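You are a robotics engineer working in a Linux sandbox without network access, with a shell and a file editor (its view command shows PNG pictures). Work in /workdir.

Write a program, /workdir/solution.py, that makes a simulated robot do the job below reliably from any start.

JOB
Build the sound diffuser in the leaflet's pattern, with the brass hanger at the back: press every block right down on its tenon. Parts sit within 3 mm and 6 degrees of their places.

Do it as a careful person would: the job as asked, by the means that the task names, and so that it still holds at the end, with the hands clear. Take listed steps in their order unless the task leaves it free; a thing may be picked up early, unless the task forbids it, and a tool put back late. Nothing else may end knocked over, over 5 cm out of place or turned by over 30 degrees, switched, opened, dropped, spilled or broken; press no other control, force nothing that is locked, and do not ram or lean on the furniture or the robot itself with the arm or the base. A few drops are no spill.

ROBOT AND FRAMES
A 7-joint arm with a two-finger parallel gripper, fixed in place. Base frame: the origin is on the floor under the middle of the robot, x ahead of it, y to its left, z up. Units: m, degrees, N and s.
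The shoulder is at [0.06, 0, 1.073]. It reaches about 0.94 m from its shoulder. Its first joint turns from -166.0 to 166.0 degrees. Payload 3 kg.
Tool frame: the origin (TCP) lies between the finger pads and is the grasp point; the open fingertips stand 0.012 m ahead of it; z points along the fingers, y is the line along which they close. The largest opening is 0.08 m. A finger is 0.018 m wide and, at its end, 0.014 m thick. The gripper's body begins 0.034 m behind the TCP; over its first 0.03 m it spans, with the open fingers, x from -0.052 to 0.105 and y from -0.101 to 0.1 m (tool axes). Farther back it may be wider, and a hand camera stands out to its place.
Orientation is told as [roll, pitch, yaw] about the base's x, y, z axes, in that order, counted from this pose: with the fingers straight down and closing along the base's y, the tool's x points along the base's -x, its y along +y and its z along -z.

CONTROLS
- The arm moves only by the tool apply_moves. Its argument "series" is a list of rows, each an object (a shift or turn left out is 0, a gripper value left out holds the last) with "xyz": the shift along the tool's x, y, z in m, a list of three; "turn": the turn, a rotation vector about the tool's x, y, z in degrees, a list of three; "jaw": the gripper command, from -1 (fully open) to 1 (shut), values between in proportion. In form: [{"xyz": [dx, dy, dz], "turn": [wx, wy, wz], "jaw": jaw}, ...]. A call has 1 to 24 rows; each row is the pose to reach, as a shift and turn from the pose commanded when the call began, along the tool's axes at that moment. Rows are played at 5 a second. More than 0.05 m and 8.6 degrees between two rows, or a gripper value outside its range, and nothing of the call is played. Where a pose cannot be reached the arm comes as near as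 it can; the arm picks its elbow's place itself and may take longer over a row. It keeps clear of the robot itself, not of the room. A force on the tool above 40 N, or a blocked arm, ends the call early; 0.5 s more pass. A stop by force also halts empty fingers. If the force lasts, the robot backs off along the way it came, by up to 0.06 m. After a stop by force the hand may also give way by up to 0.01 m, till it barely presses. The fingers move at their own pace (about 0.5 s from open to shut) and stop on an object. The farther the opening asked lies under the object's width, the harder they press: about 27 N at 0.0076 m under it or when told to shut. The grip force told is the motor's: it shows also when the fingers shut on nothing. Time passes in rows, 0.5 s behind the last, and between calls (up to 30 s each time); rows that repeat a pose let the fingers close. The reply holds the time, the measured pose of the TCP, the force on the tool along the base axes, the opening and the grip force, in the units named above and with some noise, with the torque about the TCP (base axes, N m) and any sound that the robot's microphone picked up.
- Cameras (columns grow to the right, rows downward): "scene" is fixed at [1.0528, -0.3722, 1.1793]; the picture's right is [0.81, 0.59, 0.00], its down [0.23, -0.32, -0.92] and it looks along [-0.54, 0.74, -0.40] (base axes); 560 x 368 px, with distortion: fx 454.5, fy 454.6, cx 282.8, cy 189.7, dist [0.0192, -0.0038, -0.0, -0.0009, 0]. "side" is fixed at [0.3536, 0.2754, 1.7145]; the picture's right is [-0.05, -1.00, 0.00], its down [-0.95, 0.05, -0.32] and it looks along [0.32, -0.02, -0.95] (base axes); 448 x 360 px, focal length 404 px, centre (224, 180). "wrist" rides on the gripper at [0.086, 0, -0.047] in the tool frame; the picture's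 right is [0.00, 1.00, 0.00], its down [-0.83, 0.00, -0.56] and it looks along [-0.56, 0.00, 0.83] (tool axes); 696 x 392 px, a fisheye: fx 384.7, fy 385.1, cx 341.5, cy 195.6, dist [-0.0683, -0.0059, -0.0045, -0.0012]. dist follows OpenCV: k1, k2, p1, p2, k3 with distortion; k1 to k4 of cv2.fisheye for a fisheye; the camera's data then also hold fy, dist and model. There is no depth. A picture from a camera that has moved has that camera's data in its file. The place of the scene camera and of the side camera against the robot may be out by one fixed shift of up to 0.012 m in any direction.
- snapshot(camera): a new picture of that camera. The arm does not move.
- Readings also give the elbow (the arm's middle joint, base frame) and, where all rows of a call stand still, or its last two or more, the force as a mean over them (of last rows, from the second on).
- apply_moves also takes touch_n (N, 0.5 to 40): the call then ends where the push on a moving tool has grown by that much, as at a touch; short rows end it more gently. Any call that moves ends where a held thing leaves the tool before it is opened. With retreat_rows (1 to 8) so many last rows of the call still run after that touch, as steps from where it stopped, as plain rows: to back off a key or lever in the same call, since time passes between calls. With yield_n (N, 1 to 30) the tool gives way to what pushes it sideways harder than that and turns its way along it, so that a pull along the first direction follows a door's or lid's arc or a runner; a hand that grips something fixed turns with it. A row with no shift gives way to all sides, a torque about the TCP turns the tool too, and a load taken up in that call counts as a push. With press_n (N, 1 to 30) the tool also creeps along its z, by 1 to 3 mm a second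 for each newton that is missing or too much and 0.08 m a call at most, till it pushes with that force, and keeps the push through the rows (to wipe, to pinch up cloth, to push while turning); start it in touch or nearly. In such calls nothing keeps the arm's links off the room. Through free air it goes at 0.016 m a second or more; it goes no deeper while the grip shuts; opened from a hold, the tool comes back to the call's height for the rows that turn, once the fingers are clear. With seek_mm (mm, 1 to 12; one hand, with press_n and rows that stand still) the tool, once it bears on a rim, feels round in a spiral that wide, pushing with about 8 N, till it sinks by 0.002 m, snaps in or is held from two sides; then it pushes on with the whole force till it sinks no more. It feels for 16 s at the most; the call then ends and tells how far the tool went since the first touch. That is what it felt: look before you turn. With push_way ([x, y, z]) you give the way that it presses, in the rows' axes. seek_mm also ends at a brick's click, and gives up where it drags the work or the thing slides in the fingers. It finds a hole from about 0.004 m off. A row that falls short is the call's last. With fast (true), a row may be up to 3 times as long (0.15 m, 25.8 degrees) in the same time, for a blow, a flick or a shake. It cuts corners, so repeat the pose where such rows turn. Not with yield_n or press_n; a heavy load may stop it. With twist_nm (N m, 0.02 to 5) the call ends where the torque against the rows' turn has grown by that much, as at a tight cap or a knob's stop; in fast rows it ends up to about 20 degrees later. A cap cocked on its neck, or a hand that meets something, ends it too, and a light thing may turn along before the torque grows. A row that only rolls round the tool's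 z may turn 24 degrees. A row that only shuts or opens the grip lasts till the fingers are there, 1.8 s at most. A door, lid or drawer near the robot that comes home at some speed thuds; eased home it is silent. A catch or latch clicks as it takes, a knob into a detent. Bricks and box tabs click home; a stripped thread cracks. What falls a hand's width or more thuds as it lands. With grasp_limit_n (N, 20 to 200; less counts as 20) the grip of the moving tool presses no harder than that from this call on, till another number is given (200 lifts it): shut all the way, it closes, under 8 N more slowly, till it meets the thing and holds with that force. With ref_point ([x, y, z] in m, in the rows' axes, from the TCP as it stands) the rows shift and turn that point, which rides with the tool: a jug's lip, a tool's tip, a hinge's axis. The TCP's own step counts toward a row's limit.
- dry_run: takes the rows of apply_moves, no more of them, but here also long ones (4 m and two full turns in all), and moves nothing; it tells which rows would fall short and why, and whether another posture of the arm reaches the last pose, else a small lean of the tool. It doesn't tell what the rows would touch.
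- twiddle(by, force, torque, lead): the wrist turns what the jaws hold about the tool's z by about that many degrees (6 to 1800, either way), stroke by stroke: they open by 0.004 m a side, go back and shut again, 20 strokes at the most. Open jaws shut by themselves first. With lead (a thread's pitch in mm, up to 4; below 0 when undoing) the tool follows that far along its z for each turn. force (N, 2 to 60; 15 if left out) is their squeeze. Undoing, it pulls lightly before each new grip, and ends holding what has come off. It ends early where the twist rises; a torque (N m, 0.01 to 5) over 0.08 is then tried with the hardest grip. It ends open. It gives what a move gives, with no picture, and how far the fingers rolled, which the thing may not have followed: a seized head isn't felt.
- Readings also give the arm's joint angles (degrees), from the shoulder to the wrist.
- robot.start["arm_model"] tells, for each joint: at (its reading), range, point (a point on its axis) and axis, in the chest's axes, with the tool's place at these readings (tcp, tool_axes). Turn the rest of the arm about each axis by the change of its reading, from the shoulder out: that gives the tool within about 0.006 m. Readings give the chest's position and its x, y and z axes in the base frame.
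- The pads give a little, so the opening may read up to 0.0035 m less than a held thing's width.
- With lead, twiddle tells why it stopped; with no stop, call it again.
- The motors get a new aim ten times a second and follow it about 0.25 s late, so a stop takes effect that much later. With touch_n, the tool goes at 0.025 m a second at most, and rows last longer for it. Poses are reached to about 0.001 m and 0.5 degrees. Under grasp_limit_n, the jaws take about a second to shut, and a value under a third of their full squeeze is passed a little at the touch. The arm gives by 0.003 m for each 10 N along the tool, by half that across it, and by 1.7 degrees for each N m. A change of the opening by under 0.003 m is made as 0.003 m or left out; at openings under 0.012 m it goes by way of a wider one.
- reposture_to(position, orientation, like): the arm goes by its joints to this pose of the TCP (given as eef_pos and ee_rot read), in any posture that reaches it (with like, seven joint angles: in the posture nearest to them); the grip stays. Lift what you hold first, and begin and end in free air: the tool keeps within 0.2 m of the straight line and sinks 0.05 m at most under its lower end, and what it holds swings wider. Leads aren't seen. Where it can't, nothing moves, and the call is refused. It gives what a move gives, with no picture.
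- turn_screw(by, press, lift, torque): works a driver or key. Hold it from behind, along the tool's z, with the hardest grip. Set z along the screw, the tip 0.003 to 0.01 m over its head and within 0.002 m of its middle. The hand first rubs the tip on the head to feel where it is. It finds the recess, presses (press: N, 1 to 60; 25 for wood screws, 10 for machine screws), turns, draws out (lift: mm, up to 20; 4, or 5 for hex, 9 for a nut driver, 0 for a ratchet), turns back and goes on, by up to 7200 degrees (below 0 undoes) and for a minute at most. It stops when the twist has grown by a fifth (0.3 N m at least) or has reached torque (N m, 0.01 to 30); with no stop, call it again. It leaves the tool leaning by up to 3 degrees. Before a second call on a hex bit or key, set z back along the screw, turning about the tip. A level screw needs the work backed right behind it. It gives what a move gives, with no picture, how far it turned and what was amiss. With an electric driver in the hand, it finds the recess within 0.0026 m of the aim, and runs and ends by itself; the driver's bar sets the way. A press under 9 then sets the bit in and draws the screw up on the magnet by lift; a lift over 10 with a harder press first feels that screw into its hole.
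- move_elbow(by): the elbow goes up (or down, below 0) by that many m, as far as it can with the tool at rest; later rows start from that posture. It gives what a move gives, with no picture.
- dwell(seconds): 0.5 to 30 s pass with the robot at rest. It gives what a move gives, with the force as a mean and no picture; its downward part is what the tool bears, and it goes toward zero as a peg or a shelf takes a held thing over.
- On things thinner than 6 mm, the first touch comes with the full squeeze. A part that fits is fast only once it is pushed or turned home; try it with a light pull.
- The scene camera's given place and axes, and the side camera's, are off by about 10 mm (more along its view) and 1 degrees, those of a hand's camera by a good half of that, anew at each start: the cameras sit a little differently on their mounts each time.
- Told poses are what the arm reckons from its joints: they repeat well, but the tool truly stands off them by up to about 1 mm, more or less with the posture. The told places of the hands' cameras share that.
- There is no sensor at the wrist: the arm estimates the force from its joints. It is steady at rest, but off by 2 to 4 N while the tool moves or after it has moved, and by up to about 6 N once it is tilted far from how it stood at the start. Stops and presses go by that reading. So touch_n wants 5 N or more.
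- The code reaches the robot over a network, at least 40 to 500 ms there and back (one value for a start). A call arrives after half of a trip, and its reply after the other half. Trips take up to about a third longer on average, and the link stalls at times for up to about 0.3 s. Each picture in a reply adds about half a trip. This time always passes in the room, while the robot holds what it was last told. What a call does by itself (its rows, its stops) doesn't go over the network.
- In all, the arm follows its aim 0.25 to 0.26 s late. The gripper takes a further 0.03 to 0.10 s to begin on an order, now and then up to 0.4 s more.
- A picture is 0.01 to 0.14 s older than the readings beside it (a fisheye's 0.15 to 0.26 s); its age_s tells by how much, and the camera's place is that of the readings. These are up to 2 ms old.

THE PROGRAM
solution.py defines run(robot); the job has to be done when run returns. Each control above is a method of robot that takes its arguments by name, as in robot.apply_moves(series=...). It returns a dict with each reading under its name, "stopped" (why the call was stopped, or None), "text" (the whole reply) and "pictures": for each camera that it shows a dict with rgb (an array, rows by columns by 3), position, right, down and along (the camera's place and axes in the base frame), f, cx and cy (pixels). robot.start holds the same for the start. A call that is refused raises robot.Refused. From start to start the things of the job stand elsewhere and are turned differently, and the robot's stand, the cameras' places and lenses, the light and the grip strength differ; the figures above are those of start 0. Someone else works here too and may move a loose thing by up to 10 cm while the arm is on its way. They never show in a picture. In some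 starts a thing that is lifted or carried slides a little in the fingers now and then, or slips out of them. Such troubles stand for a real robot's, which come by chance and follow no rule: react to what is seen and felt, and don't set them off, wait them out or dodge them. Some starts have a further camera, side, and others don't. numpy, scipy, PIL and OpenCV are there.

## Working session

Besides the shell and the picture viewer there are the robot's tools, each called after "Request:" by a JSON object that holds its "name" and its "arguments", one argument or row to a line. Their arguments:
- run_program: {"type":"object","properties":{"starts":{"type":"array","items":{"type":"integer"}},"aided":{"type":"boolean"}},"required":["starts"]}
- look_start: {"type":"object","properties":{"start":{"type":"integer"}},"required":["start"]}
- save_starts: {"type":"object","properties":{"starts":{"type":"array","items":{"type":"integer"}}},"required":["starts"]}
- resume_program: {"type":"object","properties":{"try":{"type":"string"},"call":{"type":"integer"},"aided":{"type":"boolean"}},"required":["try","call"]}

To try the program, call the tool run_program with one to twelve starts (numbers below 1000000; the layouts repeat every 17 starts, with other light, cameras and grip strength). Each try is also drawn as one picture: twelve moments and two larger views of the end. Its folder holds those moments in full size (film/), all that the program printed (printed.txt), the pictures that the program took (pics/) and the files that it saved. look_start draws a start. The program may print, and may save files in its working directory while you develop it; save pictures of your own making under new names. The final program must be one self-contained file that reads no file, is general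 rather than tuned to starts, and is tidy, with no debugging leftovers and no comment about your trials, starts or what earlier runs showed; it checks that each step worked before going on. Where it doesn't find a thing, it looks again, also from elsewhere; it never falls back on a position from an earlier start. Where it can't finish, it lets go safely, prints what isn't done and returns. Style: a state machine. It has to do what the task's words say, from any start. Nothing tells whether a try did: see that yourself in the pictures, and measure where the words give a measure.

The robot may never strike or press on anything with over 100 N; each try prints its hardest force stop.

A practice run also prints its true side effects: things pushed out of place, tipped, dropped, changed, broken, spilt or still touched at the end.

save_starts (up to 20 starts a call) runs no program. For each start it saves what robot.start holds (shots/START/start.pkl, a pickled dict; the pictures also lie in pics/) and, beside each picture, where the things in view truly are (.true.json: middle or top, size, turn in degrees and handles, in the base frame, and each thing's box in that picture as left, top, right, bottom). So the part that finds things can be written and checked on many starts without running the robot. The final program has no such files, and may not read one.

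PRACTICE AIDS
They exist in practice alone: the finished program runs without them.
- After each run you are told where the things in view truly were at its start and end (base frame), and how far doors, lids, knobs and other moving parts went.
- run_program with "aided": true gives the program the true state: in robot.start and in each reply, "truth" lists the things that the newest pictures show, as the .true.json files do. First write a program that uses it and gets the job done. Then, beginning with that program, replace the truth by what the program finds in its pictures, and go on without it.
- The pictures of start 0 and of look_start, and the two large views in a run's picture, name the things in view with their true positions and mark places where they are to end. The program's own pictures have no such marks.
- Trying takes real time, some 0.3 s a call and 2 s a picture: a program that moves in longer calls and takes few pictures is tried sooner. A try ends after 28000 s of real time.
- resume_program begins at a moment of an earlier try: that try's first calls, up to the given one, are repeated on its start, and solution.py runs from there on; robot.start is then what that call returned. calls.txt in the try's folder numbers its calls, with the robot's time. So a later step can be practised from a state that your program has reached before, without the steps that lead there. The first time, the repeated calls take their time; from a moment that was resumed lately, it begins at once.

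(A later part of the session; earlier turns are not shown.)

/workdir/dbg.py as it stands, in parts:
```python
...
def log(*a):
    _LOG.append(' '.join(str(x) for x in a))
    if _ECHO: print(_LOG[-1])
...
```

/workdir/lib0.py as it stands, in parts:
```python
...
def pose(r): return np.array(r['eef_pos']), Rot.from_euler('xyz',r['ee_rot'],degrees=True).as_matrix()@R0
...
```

Request:
{"name": "run_program", "arguments": {
  "starts": [297,298,299,300,301,302,303,304,305,306,307,308]
}}

```text
start 297: the program ran to its end; ended at 1180 s after 544 calls; force stops 1, the hardest at 40 N; side effects: none; picture: runs/021_start297/film.png
truly, at the start (base frame, m): orange block middle [0.397, 0.487, 0.8], turned -49.0 degrees; teal block middle [0.685, 0.086, 0.775], turned -44.0 degrees; cream block middle [0.339, 0.319, 0.788], turned -48.0 degrees; black block middle [0.63, 0.141, 0.763], turned -43.0 degrees; black block middle [0.684, -0.026, 0.763], turned -47.0 degrees; cream block middle [0.284, 0.374, 0.788], turned -42.0 degrees; orange block middle [0.293, 0.507, 0.77], turned -82.0 degrees; teal block middle [0.687, 0.197, 0.775], turned -41.0 degrees; cream block middle [0.395, 0.375, 0.788], turned -45.0 degrees; black block middle [0.74, 0.03, 0.763], turned -49.0 degrees; teal block middle [0.203, 0.408, 0.77], turned -10.0 degrees; orange block middle [0.629, 0.029, 0.8], turned -48.0 degrees; teal block middle [0.485, 0.441, 0.77], turned -84.0 degrees; orange block middle [0.573, 0.084, 0.8], turned -47.0 degrees; black block middle [0.747, 0.124, 0.763], turned -147.0 degrees; cream block middle [0.34, 0.431, 0.788], turned -46.0 degrees
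truly, at the end (base frame, m): orange block middle [0.514, 0.36, 0.819], turned -45.0 degrees; teal block middle [0.582, 0.225, 0.794], turned -45.0 degrees; cream block middle [0.582, 0.293, 0.806], turned -135.0 degrees; black block middle [0.48, 0.259, 0.781], turned -45.0 degrees; black block middle [0.48, 0.327, 0.781], turned -45.0 degrees; cream block middle [0.514, 0.293, 0.806], turned -135.0 degrees; orange block middle [0.548, 0.259, 0.819], turned 45.0 degrees; teal block middle [0.548, 0.327, 0.794], turned -45.0 degrees; cream block middle [0.514, 0.157, 0.806], turned -45.0 degrees; black block middle [0.616, 0.259, 0.781], turned -45.0 degrees; teal block middle [0.412, 0.259, 0.794], turned -44.0 degrees; orange block middle [0.446, 0.225, 0.819], turned -135.0 degrees; teal block middle [0.514, 0.225, 0.794], turned -45.0 degrees; orange block middle [0.548, 0.191, 0.819], turned -45.0 degrees; black block middle [0.48, 0.191, 0.781], turned -135.0 degrees; cream block middle [0.446, 0.293, 0.806], turned -45.0 degrees
The diffuser is built: all 16 blocks are pressed home.
mounted 16 setbacks 0 plans 26 calls 544 real 1198

start 298: the program ran to its end; ended at 1612 s after 745 calls; force stops 1, the hardest at 40 N; side effects: none; picture: runs/021_start298/film.png
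truly, at the start (base frame, m): orange block middle [0.479, 0.64, 0.77], turned 30.0 degrees; teal block middle [0.756, 0.227, 0.775], turned -44.0 degrees; cream block middle [0.409, 0.46, 0.788], turned -48.0 degrees; black block middle [0.701, 0.282, 0.763], turned -43.0 degrees; black block middle [0.754, 0.115, 0.763], turned -47.0 degrees; cream block middle [0.354, 0.515, 0.788], turned -42.0 degrees; orange block middle [0.368, 0.653, 0.77], turned -103.0 degrees; teal block middle [0.765, 0.368, 0.77], turned 133.0 degrees; cream block middle [0.484, 0.515, 0.77], turned -100.0 degrees; black block middle [0.824, 0.2, 0.763], turned 118.0 degrees; teal block middle [0.299, 0.571, 0.775], turned -44.0 degrees; orange block middle [0.699, 0.17, 0.8], turned -48.0 degrees; teal block middle [0.549, 0.582, 0.77], turned -14.0 degrees; orange block middle [0.644, 0.226, 0.8], turned -47.0 degrees; black block middle [0.812, 0.284, 0.763], turned -42.0 degrees; cream block middle [0.411, 0.572, 0.788], turned -46.0 degrees
truly, at the end (base frame, m): orange block middle [0.618, 0.332, 0.819], turned -135.0 degrees; teal block middle [0.483, 0.4, 0.794], turned -45.0 degrees; cream block middle [0.517, 0.434, 0.806], turned -135.0 degrees; black block middle [0.551, 0.468, 0.781], turned -135.0 degrees; black block middle [0.686, 0.4, 0.781], turned -135.0 degrees; cream block middle [0.585, 0.298, 0.806], turned -45.0 degrees; orange block middle [0.517, 0.366, 0.819], turned 136.0 degrees; teal block middle [0.652, 0.366, 0.794], turned -45.0 degrees; cream block middle [0.652, 0.434, 0.806], turned 45.0 degrees; black block middle [0.551, 0.332, 0.781], turned 46.0 degrees; teal block middle [0.618, 0.468, 0.794], turned -45.0 degrees; orange block middle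 [0.585, 0.502, 0.819], turned -45.0 degrees; teal block middle [0.585, 0.366, 0.794], turned -135.0 degrees; orange block middle [0.618, 0.4, 0.819], turned 135.0 degrees; black block middle [0.551, 0.4, 0.781], turned -45.0 degrees; cream block middle [0.585, 0.434, 0.806], turned -45.0 degrees
The diffuser is built: all 16 blocks are pressed home.
mounted 16 setbacks 6 plans 40 calls 745 real 1644

start 299: the program ran to its end; ended at 989 s after 514 calls; force stops 0; side effects: none; picture: runs/021_start299/film.png
truly, at the start (base frame, m): orange block middle [0.487, 0.53, 0.77], turned 60.0 degrees; teal block middle [0.756, 0.086, 0.775], turned -44.0 degrees; cream block middle [0.409, 0.319, 0.788], turned -48.0 degrees; black block middle [0.697, 0.155, 0.763], turned 81.0 degrees; black block middle [0.754, -0.026, 0.763], turned -47.0 degrees; cream block middle [0.354, 0.374, 0.788], turned -42.0 degrees; orange block middle [0.356, 0.486, 0.8], turned -46.0 degrees; teal block middle [0.757, 0.197, 0.775], turned -41.0 degrees; cream block middle [0.466, 0.375, 0.788], turned -45.0 degrees; black block middle [0.811, 0.03, 0.763], turned -49.0 degrees; teal block middle [0.299, 0.429, 0.775], turned -44.0 degrees; orange block middle [0.699, 0.029, 0.8], turned -48.0 degrees; teal block middle [0.523, 0.432, 0.775], turned -43.0 degrees; orange block middle [0.644, 0.084, 0.8], turned -47.0 degrees; black block middle [0.812, 0.142, 0.763], turned -42.0 degrees; cream block middle [0.426, 0.453, 0.77], turned 134.0 degrees
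truly, at the end (base frame, m): orange block middle [0.618, 0.257, 0.819], turned -135.0 degrees; teal block middle [0.482, 0.257, 0.794], turned -45.0 degrees; cream block middle [0.516, 0.291, 0.806], turned -45.0 degrees; black block middle [0.686, 0.257, 0.781], turned 135.0 degrees; black block middle [0.55, 0.325, 0.781], turned -45.0 degrees; cream block middle [0.584, 0.155, 0.806], turned -45.0 degrees; orange block middle [0.584, 0.359, 0.819], turned -45.0 degrees; teal block middle [0.618, 0.325, 0.794], turned -45.0 degrees; cream block middle [0.652, 0.291, 0.806], turned -45.0 degrees; black block middle [0.55, 0.189, 0.781], turned -45.0 degrees; teal block middle [0.584, 0.223, 0.794], turned -45.0 degrees; orange block middle [0.516, 0.223, 0.819], turned -45.0 degrees; teal block middle [0.652, 0.223, 0.794], turned -45.0 degrees; orange block middle [0.618, 0.189, 0.819], turned 45.0 degrees; black block middle [0.55, 0.257, 0.781], turned -45.0 degrees; cream block middle [0.584, 0.291, 0.806], turned -45.0 degrees
The diffuser is built: all 16 blocks are pressed home.
mounted 16 setbacks 0 plans 25 calls 514 real 1097

start 300: the program ran to its end; ended at 1441 s after 607 calls; force stops 0; side effects: none; picture: runs/021_start300/film.png
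truly, at the start (base frame, m): orange block middle [0.432, 0.523, 0.8], turned -49.0 degrees; teal block middle [0.721, 0.121, 0.775], turned -44.0 degrees; cream block middle [0.374, 0.354, 0.788], turned -48.0 degrees; black block middle [0.665, 0.176, 0.763], turned -43.0 degrees; black block middle [0.719, 0.009, 0.763], turned -47.0 degrees; cream block middle [0.319, 0.409, 0.788], turned -42.0 degrees; orange block middle [0.342, 0.547, 0.77], turned 160.0 degrees; teal block middle [0.722, 0.233, 0.775], turned -41.0 degrees; cream block middle [0.431, 0.411, 0.788], turned -45.0 degrees; black block middle [0.776, 0.066, 0.763], turned -49.0 degrees; teal block middle [0.242, 0.453, 0.77], turned 149.0 degrees; orange block middle [0.664, 0.064, 0.8], turned -48.0 degrees; teal block middle [0.561, 0.51, 0.767], turned 31.0 degrees; orange block middle [0.609, 0.12, 0.8], turned -47.0 degrees; black block middle [0.777, 0.177, 0.763], turned -42.0 degrees; cream block middle [0.375, 0.466, 0.788], turned -46.0 degrees
truly, at the end (base frame, m): orange block middle [0.549, 0.396, 0.819], turned -45.0 degrees; teal block middle [0.447, 0.294, 0.794], turned -45.0 degrees; cream block middle [0.481, 0.328, 0.806], turned -135.0 degrees; black block middle [0.651, 0.294, 0.781], turned -44.0 degrees; black block middle [0.515, 0.362, 0.781], turned -45.0 degrees; cream block middle [0.549, 0.192, 0.806], turned -45.0 degrees; orange block middle [0.583, 0.294, 0.819], turned -45.0 degrees; teal block middle [0.583, 0.362, 0.794], turned -45.0 degrees; cream block middle [0.617, 0.328, 0.806], turned -45.0 degrees; black block middle [0.515, 0.226, 0.781], turned -45.0 degrees; teal block middle [0.617, 0.26, 0.794], turned 45.0 degrees; orange block middle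 [0.583, 0.226, 0.819], turned -45.0 degrees; teal block middle [0.549, 0.26, 0.794], turned 135.0 degrees; orange block middle [0.481, 0.26, 0.819], turned -45.0 degrees; black block middle [0.515, 0.294, 0.781], turned -45.0 degrees; cream block middle [0.549, 0.328, 0.806], turned -135.0 degrees
The diffuser is built: all 16 blocks are pressed home.
mounted 16 setbacks 4 plans 30 calls 607 real 1464

start 301: the program ran to its end; ended at 1264 s after 603 calls; force stops 0; side effects: none; picture: runs/021_start301/film.png
truly, at the start (base frame, m): orange block middle [0.467, 0.487, 0.8], turned -49.0 degrees; teal block middle [0.758, 0.107, 0.77], turned 138.0 degrees; cream block middle [0.409, 0.319, 0.788], turned -48.0 degrees; black block middle [0.701, 0.141, 0.763], turned -43.0 degrees; black block middle [0.754, -0.026, 0.763], turned -47.0 degrees; cream block middle [0.354, 0.374, 0.788], turned -42.0 degrees; orange block middle [0.375, 0.501, 0.77], turned -114.0 degrees; teal block middle [0.757, 0.197, 0.775], turned -41.0 degrees; cream block middle [0.466, 0.375, 0.788], turned -45.0 degrees; black block middle [0.811, 0.03, 0.763], turned -49.0 degrees; teal block middle [0.283, 0.404, 0.77], turned -169.0 degrees; orange block middle [0.699, 0.029, 0.8], turned -48.0 degrees; teal block middle [0.511, 0.426, 0.77], turned -99.0 degrees; orange block middle [0.644, 0.084, 0.8], turned -47.0 degrees; black block middle [0.812, 0.142, 0.763], turned -42.0 degrees; cream block middle [0.411, 0.431, 0.788], turned -46.0 degrees
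truly, at the end (base frame, m): orange block middle [0.618, 0.191, 0.819], turned -45.0 degrees; teal block middle [0.482, 0.26, 0.794], turned 135.0 degrees; cream block middle [0.584, 0.293, 0.806], turned -45.0 degrees; black block middle [0.55, 0.191, 0.781], turned -45.0 degrees; black block middle [0.55, 0.327, 0.781], turned -45.0 degrees; cream block middle [0.516, 0.293, 0.806], turned -135.0 degrees; orange block middle [0.618, 0.259, 0.819], turned -135.0 degrees; teal block middle [0.618, 0.327, 0.794], turned -45.0 degrees; cream block middle [0.652, 0.293, 0.806], turned -45.0 degrees; black block middle [0.55, 0.259, 0.781], turned -136.0 degrees; teal block middle [0.652, 0.225, 0.794], turned -135.0 degrees; orange block middle [0.516, 0.226, 0.819], turned -45.0 degrees; teal block middle [0.584, 0.225, 0.794], turned 135.0 degrees; orange block middle [0.584, 0.361, 0.819], turned -45.0 degrees; black block middle [0.686, 0.259, 0.781], turned -46.0 degrees; cream block middle [0.584, 0.157, 0.806], turned -45.0 degrees
The diffuser is built: all 16 blocks are pressed home.
mounted 16 setbacks 0 plans 31 calls 603 real 1319

start 302: the program ran to its end; ended at 1094 s after 584 calls; force stops 3, the hardest at 40 N; side effects: none; picture: runs/021_start302/film.png
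truly, at the start (base frame, m): orange block middle [0.255, 0.629, 0.8], turned -49.0 degrees; teal block middle [0.544, 0.227, 0.775], turned -44.0 degrees; cream block middle [0.197, 0.46, 0.788], turned -48.0 degrees; black block middle [0.475, 0.284, 0.763], turned -16.0 degrees; black block middle [0.542, 0.115, 0.763], turned -47.0 degrees; cream block middle [0.142, 0.515, 0.788], turned -42.0 degrees; orange block middle [0.154, 0.645, 0.77], turned -161.0 degrees; teal block middle [0.542, 0.358, 0.77], turned -12.0 degrees; cream block middle [0.254, 0.517, 0.788], turned -45.0 degrees; black block middle [0.624, 0.203, 0.763], turned -17.0 degrees; teal block middle [0.087, 0.571, 0.775], turned -44.0 degrees; orange block middle [0.487, 0.17, 0.8], turned -48.0 degrees; teal block middle [0.314, 0.553, 0.77], turned 16.0 degrees; orange block middle [0.432, 0.226, 0.8], turned -47.0 degrees; black block middle [0.6, 0.284, 0.763], turned -42.0 degrees; cream block middle [0.199, 0.572, 0.788], turned -46.0 degrees
truly, at the end (base frame, m): orange block middle [0.304, 0.366, 0.819], turned 46.0 degrees; teal block middle [0.44, 0.367, 0.794], turned 45.0 degrees; cream block middle [0.44, 0.434, 0.806], turned -45.0 degrees; black block middle [0.338, 0.333, 0.781], turned -45.0 degrees; black block middle [0.338, 0.468, 0.781], turned -45.0 degrees; cream block middle [0.372, 0.434, 0.806], turned -45.0 degrees; orange block middle [0.406, 0.4, 0.819], turned -134.0 degrees; teal block middle [0.406, 0.468, 0.794], turned -45.0 degrees; cream block middle [0.304, 0.434, 0.806], turned -45.0 degrees; black block middle [0.474, 0.401, 0.781], turned 45.0 degrees; teal block middle [0.27, 0.4, 0.794], turned 45.0 degrees; orange block middle [0.406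, 0.333, 0.819], turned -45.0 degrees; teal block middle [0.372, 0.367, 0.794], turned -135.0 degrees; orange block middle [0.372, 0.502, 0.819], turned -45.0 degrees; black block middle [0.338, 0.4, 0.781], turned 45.0 degrees; cream block middle [0.372, 0.299, 0.806], turned 135.0 degrees
The diffuser is built: all 16 blocks are pressed home.
mounted 16 setbacks 0 plans 28 calls 584 real 1210

start 303: the program ran to its end; ended at 1080 s after 524 calls; force stops 2, the hardest at 40 N; side effects: none; picture: runs/021_start303/film.png
truly, at the start (base frame, m): orange block middle [0.467, 0.487, 0.8], turned -49.0 degrees; teal block middle [0.756, 0.086, 0.775], turned -44.0 degrees; cream block middle [0.409, 0.319, 0.788], turned -48.0 degrees; black block middle [0.701, 0.141, 0.763], turned -43.0 degrees; black block middle [0.754, -0.026, 0.763], turned -47.0 degrees; cream block middle [0.354, 0.374, 0.788], turned -42.0 degrees; orange block middle [0.356, 0.486, 0.8], turned -46.0 degrees; teal block middle [0.757, 0.197, 0.775], turned -41.0 degrees; cream block middle [0.466, 0.375, 0.788], turned -45.0 degrees; black block middle [0.811, 0.03, 0.763], turned -49.0 degrees; teal block middle [0.299, 0.429, 0.775], turned -44.0 degrees; orange block middle [0.699, 0.029, 0.8], turned -48.0 degrees; teal block middle [0.523, 0.432, 0.775], turned -43.0 degrees; orange block middle [0.644, 0.084, 0.8], turned -47.0 degrees; black block middle [0.812, 0.142, 0.763], turned -42.0 degrees; cream block middle [0.411, 0.431, 0.788], turned -46.0 degrees
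truly, at the end (base frame, m): orange block middle [0.517, 0.225, 0.819], turned -45.0 degrees; teal block middle [0.483, 0.259, 0.794], turned -45.0 degrees; cream block middle [0.585, 0.292, 0.806], turned -45.0 degrees; black block middle [0.551, 0.191, 0.781], turned -45.0 degrees; black block middle [0.551, 0.326, 0.781], turned -45.0 degrees; cream block middle [0.517, 0.293, 0.806], turned -45.0 degrees; orange block middle [0.619, 0.191, 0.819], turned -135.0 degrees; teal block middle [0.619, 0.326, 0.794], turned -45.0 degrees; cream block middle [0.585, 0.157, 0.806], turned -45.0 degrees; black block middle [0.687, 0.259, 0.781], turned -45.0 degrees; teal block middle [0.585, 0.225, 0.794], turned -45.0 degrees; orange block middle [0.585, 0.36, 0.819], turned -45.0 degrees; teal block middle [0.653, 0.225, 0.794], turned 135.0 degrees; orange block middle [0.619, 0.259, 0.819], turned -45.0 degrees; black block middle [0.551, 0.259, 0.781], turned -45.0 degrees; cream block middle [0.653, 0.292, 0.806], turned -45.0 degrees
The diffuser is built: all 16 blocks are pressed home.
mounted 16 setbacks 3 plans 24 calls 524 real 1216

start 304: the program ran to its end; ended at 1234 s after 521 calls; force stops 1, the hardest at 40 N; side effects: none; picture: runs/021_start304/film.png
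truly, at the start (base frame, m): orange block middle [0.432, 0.523, 0.8], turned -49.0 degrees; teal block middle [0.721, 0.121, 0.775], turned -44.0 degrees; cream block middle [0.374, 0.354, 0.788], turned -48.0 degrees; black block middle [0.665, 0.176, 0.763], turned -43.0 degrees; black block middle [0.719, 0.009, 0.763], turned -47.0 degrees; cream block middle [0.319, 0.409, 0.788], turned -42.0 degrees; orange block middle [0.32, 0.521, 0.8], turned -46.0 degrees; teal block middle [0.722, 0.233, 0.775], turned -41.0 degrees; cream block middle [0.431, 0.411, 0.788], turned -45.0 degrees; black block middle [0.776, 0.066, 0.763], turned -49.0 degrees; teal block middle [0.234, 0.435, 0.77], turned -93.0 degrees; orange block middle [0.664, 0.064, 0.8], turned -48.0 degrees; teal block middle [0.487, 0.467, 0.775], turned -43.0 degrees; orange block middle [0.609, 0.12, 0.8], turned -47.0 degrees; black block middle [0.777, 0.177, 0.763], turned -42.0 degrees; cream block middle [0.375, 0.466, 0.788], turned -46.0 degrees
truly, at the end (base frame, m): orange block middle [0.481, 0.261, 0.819], turned -45.0 degrees; teal block middle [0.447, 0.295, 0.794], turned -45.0 degrees; cream block middle [0.548, 0.329, 0.806], turned -45.0 degrees; black block middle [0.515, 0.227, 0.781], turned -45.0 degrees; black block middle [0.515, 0.363, 0.781], turned -44.0 degrees; cream block middle [0.481, 0.329, 0.806], turned -45.0 degrees; orange block middle [0.582, 0.227, 0.819], turned -45.0 degrees; teal block middle [0.582, 0.363, 0.794], turned -45.0 degrees; cream block middle [0.548, 0.193, 0.806], turned -45.0 degrees; black block middle [0.65, 0.295, 0.781], turned -45.0 degrees; teal block middle [0.548, 0.261, 0.794], turned -135.0 degrees; orange block middle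 [0.548, 0.397, 0.819], turned -45.0 degrees; teal block middle [0.616, 0.261, 0.794], turned 135.0 degrees; orange block middle [0.582, 0.295, 0.819], turned -45.0 degrees; black block middle [0.515, 0.295, 0.781], turned -45.0 degrees; cream block middle [0.616, 0.329, 0.806], turned -45.0 degrees
The diffuser is built: all 16 blocks are pressed home.
mounted 16 setbacks 1 plans 24 calls 521 real 1253

start 305: the program ran to its end; ended at 1232 s after 583 calls; force stops 0; side effects: none; picture: runs/021_start305/film.png
truly, at the start (base frame, m): orange block middle [0.397, 0.558, 0.8], turned -49.0 degrees; teal block middle [0.685, 0.156, 0.775], turned -44.0 degrees; cream block middle [0.339, 0.39, 0.788], turned -48.0 degrees; black block middle [0.63, 0.211, 0.763], turned -43.0 degrees; black block middle [0.684, 0.045, 0.763], turned -47.0 degrees; cream block middle [0.284, 0.445, 0.788], turned -42.0 degrees; orange block middle [0.285, 0.556, 0.8], turned -46.0 degrees; teal block middle [0.687, 0.268, 0.775], turned -41.0 degrees; cream block middle [0.395, 0.446, 0.788], turned -45.0 degrees; black block middle [0.74, 0.101, 0.763], turned -49.0 degrees; teal block middle [0.217, 0.487, 0.77], turned 107.0 degrees; orange block middle [0.629, 0.1, 0.8], turned -48.0 degrees; teal block middle [0.452, 0.503, 0.775], turned -43.0 degrees; orange block middle [0.573, 0.155, 0.8], turned -47.0 degrees; black block middle [0.749, 0.218, 0.763], turned 173.0 degrees; cream block middle [0.34, 0.501, 0.788], turned -46.0 degrees
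truly, at the end (base frame, m): orange block middle [0.548, 0.329, 0.819], turned -45.0 degrees; teal block middle [0.412, 0.33, 0.794], turned 45.0 degrees; cream block middle [0.446, 0.363, 0.806], turned -135.0 degrees; black block middle [0.479, 0.261, 0.781], turned -46.0 degrees; black block middle [0.48, 0.397, 0.781], turned -45.0 degrees; cream block middle [0.513, 0.227, 0.806], turned -46.0 degrees; orange block middle [0.514, 0.431, 0.819], turned -45.0 degrees; teal block middle [0.548, 0.397, 0.794], turned -46.0 degrees; cream block middle [0.514, 0.363, 0.806], turned 45.0 degrees; black block middle [0.615, 0.329, 0.781], turned -134.0 degrees; teal block middle [0.513, 0.295, 0.794], turned -135.0 degrees; orange block middle [0.547, 0.261, 0.819], turned -45.0 degrees; teal block middle [0.581, 0.295, 0.794], turned 134.0 degrees; orange block middle [0.446, 0.296, 0.819], turned -45.0 degrees; black block middle [0.48, 0.329, 0.781], turned -136.0 degrees; cream block middle [0.582, 0.363, 0.806], turned -45.0 degrees
The diffuser is built: all 16 blocks are pressed home.
mounted 16 setbacks 4 plans 27 calls 583 real 1247

start 306: the program ran to its end; ended at 1217 s after 541 calls; force stops 0; side effects: none; picture: runs/021_start306/film.png
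truly, at the start (base frame, m): orange block middle [0.538, 0.558, 0.8], turned -49.0 degrees; teal block middle [0.827, 0.156, 0.775], turned -44.0 degrees; cream block middle [0.48, 0.39, 0.788], turned -48.0 degrees; black block middle [0.771, 0.211, 0.763], turned -43.0 degrees; black block middle [0.825, 0.045, 0.763], turned -47.0 degrees; cream block middle [0.425, 0.445, 0.788], turned -42.0 degrees; orange block middle [0.426, 0.556, 0.8], turned -46.0 degrees; teal block middle [0.828, 0.268, 0.775], turned -41.0 degrees; cream block middle [0.537, 0.446, 0.788], turned -45.0 degrees; black block middle [0.882, 0.101, 0.763], turned -49.0 degrees; teal block middle [0.37, 0.5, 0.775], turned -44.0 degrees; orange block middle [0.77, 0.1, 0.8], turned -48.0 degrees; teal block middle [0.593, 0.503, 0.775], turned -43.0 degrees; orange block middle [0.715, 0.155, 0.8], turned -47.0 degrees; black block middle [0.883, 0.213, 0.763], turned -42.0 degrees; cream block middle [0.482, 0.501, 0.788], turned -46.0 degrees
truly, at the end (base frame, m): orange block middle [0.69, 0.261, 0.819], turned -45.0 degrees; teal block middle [0.69, 0.397, 0.794], turned -45.0 degrees; cream block middle [0.588, 0.363, 0.806], turned -135.0 degrees; black block middle [0.622, 0.397, 0.781], turned -45.0 degrees; black block middle [0.758, 0.329, 0.781], turned -45.0 degrees; cream block middle [0.656, 0.227, 0.806], turned -135.0 degrees; orange block middle [0.656, 0.431, 0.819], turned -45.0 degrees; teal block middle [0.554, 0.329, 0.794], turned -135.0 degrees; cream block middle [0.724, 0.363, 0.806], turned -45.0 degrees; black block middle [0.622, 0.329, 0.781], turned -45.0 degrees; teal block middle [0.656, 0.295, 0.794], turned -135.0 degrees; orange block middle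 [0.588, 0.295, 0.819], turned -45.0 degrees; teal block middle [0.724, 0.295, 0.794], turned -45.0 degrees; orange block middle [0.69, 0.329, 0.819], turned -45.0 degrees; black block middle [0.622, 0.261, 0.781], turned -45.0 degrees; cream block middle [0.656, 0.363, 0.806], turned -45.0 degrees
The diffuser is built: all 16 blocks are pressed home.
mounted 16 setbacks 1 plans 26 calls 541 real 1267

start 307: the program ran to its end; ended at 1225 s after 605 calls; force stops 0; side effects: none; picture: runs/021_start307/film.png
truly, at the start (base frame, m): orange block middle [0.494, 0.591, 0.77], turned 115.0 degrees; teal block middle [0.791, 0.192, 0.775], turned -44.0 degrees; cream block middle [0.445, 0.425, 0.788], turned -48.0 degrees; black block middle [0.736, 0.247, 0.763], turned -43.0 degrees; black block middle [0.764, 0.06, 0.763], turned 22.0 degrees; cream block middle [0.39, 0.48, 0.788], turned -42.0 degrees; orange block middle [0.391, 0.592, 0.8], turned -46.0 degrees; teal block middle [0.793, 0.303, 0.775], turned -41.0 degrees; cream block middle [0.501, 0.482, 0.788], turned -45.0 degrees; black block middle [0.846, 0.136, 0.763], turned -49.0 degrees; teal block middle [0.319, 0.51, 0.77], turned -129.0 degrees; orange block middle [0.735, 0.135, 0.8], turned -48.0 degrees; teal block middle [0.558, 0.538, 0.775], turned -43.0 degrees; orange block middle [0.68, 0.19, 0.8], turned -47.0 degrees; black block middle [0.848, 0.248, 0.763], turned -42.0 degrees; cream block middle [0.446, 0.523, 0.77], turned 94.0 degrees
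truly, at the end (base frame, m): orange block middle [0.654, 0.365, 0.819], turned -45.0 degrees; teal block middle [0.518, 0.365, 0.794], turned 45.0 degrees; cream block middle [0.688, 0.398, 0.806], turned -45.0 degrees; black block middle [0.586, 0.433, 0.781], turned -45.0 degrees; black block middle [0.586, 0.365, 0.781], turned -45.0 degrees; cream block middle [0.62, 0.263, 0.806], turned -45.0 degrees; orange block middle [0.654, 0.297, 0.819], turned -45.0 degrees; teal block middle [0.654, 0.432, 0.794], turned -45.0 degrees; cream block middle [0.552, 0.399, 0.806], turned -45.0 degrees; black block middle [0.722, 0.364, 0.781], turned -135.0 degrees; teal block middle [0.688, 0.331, 0.794], turned 135.0 degrees; orange block middle [0.552, 0.331, 0.819], turned -45.0 degrees; teal block middle [0.62, 0.331, 0.794], turned -45.0 degrees; orange block middle [0.62, 0.466, 0.819], turned -45.0 degrees; black block middle [0.586, 0.297, 0.781], turned -45.0 degrees; cream block middle [0.62, 0.399, 0.806], turned -135.0 degrees
The diffuser is built: all 16 blocks are pressed home.
mounted 16 setbacks 0 plans 31 calls 605 real 1310

start 308: the program ran to its end; ended at 1521 s after 736 calls; force stops 0; side effects: none; picture: runs/021_start308/film.png
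truly, at the start (base frame, m): orange block middle [0.479, 0.585, 0.77], turned -33.0 degrees; teal block middle [0.756, 0.156, 0.775], turned -44.0 degrees; cream block middle [0.409, 0.39, 0.788], turned -48.0 degrees; black block middle [0.684, 0.213, 0.763], turned -60.0 degrees; black block middle [0.754, 0.045, 0.763], turned -47.0 degrees; cream block middle [0.354, 0.445, 0.788], turned -42.0 degrees; orange block middle [0.36, 0.572, 0.77], turned 25.0 degrees; teal block middle [0.757, 0.268, 0.775], turned -41.0 degrees; cream block middle [0.466, 0.446, 0.788], turned -45.0 degrees; black block middle [0.82, 0.109, 0.763], turned -87.0 degrees; teal block middle [0.282, 0.474, 0.77], turned 68.0 degrees; orange block middle [0.699, 0.1, 0.8], turned -48.0 degrees; teal block middle [0.513, 0.493, 0.77], turned -148.0 degrees; orange block middle [0.644, 0.155, 0.8], turned -47.0 degrees; black block middle [0.812, 0.213, 0.763], turned -42.0 degrees; cream block middle [0.41, 0.482, 0.77], turned 54.0 degrees
truly, at the end (base frame, m): orange block middle [0.619, 0.329, 0.819], turned -135.0 degrees; teal block middle [0.618, 0.397, 0.794], turned 45.0 degrees; cream block middle [0.652, 0.363, 0.806], turned -45.0 degrees; black block middle [0.551, 0.261, 0.781], turned -45.0 degrees; black block middle [0.687, 0.329, 0.781], turned -135.0 degrees; cream block middle [0.585, 0.227, 0.806], turned -45.0 degrees; orange block middle [0.619, 0.261, 0.819], turned -136.0 degrees; teal block middle [0.483, 0.329, 0.794], turned -135.0 degrees; cream block middle [0.517, 0.363, 0.806], turned -45.0 degrees; black block middle [0.551, 0.397, 0.781], turned -135.0 degrees; teal block middle [0.585, 0.295, 0.794], turned -135.0 degrees; orange block middle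 [0.584, 0.431, 0.819], turned -135.0 degrees; teal block middle [0.653, 0.295, 0.794], turned -44.0 degrees; orange block middle [0.517, 0.295, 0.819], turned -135.0 degrees; black block middle [0.551, 0.329, 0.781], turned -45.0 degrees; cream block middle [0.585, 0.363, 0.806], turned -135.0 degrees
The diffuser is built: all 16 blocks are pressed home.
mounted 16 setbacks 2 plans 39 calls 736 real 1550
```

```bash
cd /workdir; cat > sb.sh <<'E'
#!/bin/bash
for d in /workdir/runs/$1*; do echo "== ${d##*/} snaps $(grep -c snap $d/log.txt) retries $(grep -c "'touch_n': 3[02]" $d/log.txt) shoves $(grep -c '^SHOVE' $d/log.txt) long searches $(grep '^SEARCH' $d/log.txt | grep -vc 'lacking \[\]')"; grep -B1 "SETBACK" $d/log.txt | grep -v "^--" | sed 's/; the commanded pose.*//; s/F \[[^]]*\]//; s/apply_moves//; s/the held thing left the tool/LEFT/; s/q\[[^]]*\]//' | paste - - | tr -s ' \t' ' ' | cut -c1-170; done
E
chmod +x sb.sh; ./sb.sh 021; ls runs/021_start298
```

```text
== 021_start297 snaps 16 retries 1 shoves 0 long searches 0
== 021_start298 snaps 16 retries 0 shoves 0 long searches 0
 call 62 {} z0.8653 w0.0000 stopped in row 20: LEFT SETBACK 1 at line carry1870
 call 219 {} z0.8145 w0.0000 stopped in row 3: LEFT SETBACK 2 at line carry1857
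 call 425 {} z0.9141 w0.0000 stopped in row 5: LEFT SETBACK 3 at line carry1857
 call 507 {} z0.8743 w0.0000 stopped in row 3: LEFT SETBACK 4 at line carry1857
 call 568 {} z0.8663 w0.0000 stopped in row 3: LEFT SETBACK 5 at line carry1857
 call 668 {'touch_n': 8.0} z0.7981 w0.0568 stopped in row 4: touch SETBACK 6 at line grasp1843
== 021_start299 snaps 16 retries 0 shoves 0 long searches 0
== 021_start300 snaps 16 retries 0 shoves 0 long searches 0
 call 127 {} z0.8743 w0.0000 stopped in row 3: LEFT SETBACK 1 at line carry1857
 call 195 {} z0.8657 w0.0000 stopped in row 16: LEFT SETBACK 2 at line carry1870
 call 337 {} z0.8500 w0.0000 stopped in row 6: LEFT SETBACK 3 at line carry1870
 call 449 {} z0.9713 w0.0348 stopped in row 8: LEFT SETBACK 4 at line carry1870
== 021_start301 snaps 16 retries 0 shoves 0 long searches 0
== 021_start302 snaps 16 retries 0 shoves 0 long searches 0
== 021_start303 snaps 16 retries 1 shoves 0 long searches 0
APPROACH>GRASP #140 7s SETBACK 1 at line grasp1847
 call 272 {} z0.8741 w0.0024 stopped in row 3: LEFT SETBACK 2 at line carry1857
 call 330 {} z0.9402 w0.0000 stopped in row 6: LEFT SETBACK 3 at line carry1870
== 021_start304 snaps 16 retries 0 shoves 0 long searches 0
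PLAN>APPROACH #256 1s PREPARE teal_ [-322 -125 4] h13 p5 cost2.7 SETBACK 1 at line approach1814
== 021_start305 snaps 16 retries 0 shoves 0 long searches 0
 call 41 {'touch_n': 8.0} z0.7901 w0.0568 stopped in row 4: touch SETBACK 1 at line grasp1843
 call 194 {} z0.8225 w0.0000 stopped in row 1: LEFT SETBACK 2 at line carry1870
 call 238 {} z0.8149 w0.0000 stopped in row 3: LEFT SETBACK 3 at line carry1857
 call 325 {} z0.8734 w0.0000 stopped in row 3: LEFT SETBACK 4 at line carry1857
== 021_start306 snaps 16 retries 2 shoves 0 long searches 0
APPROACH>GRASP #145 5s SETBACK 1 at line grasp1847
== 021_start307 snaps 16 retries 1 shoves 0 long searches 0
== 021_start308 snaps 16 retries 2 shoves 0 long searches 0
 call 514 {} z0.9211 w0.0000 stopped in row 8: LEFT SETBACK 1 at line carry1870
 call 632 {} z0.9017 w0.0000 stopped in row 7: LEFT SETBACK 2 at line carry1870
calls.txt
film
film.png
log.txt
pics
printed.txt
rec.pkl
solution.py
states.pkl
```

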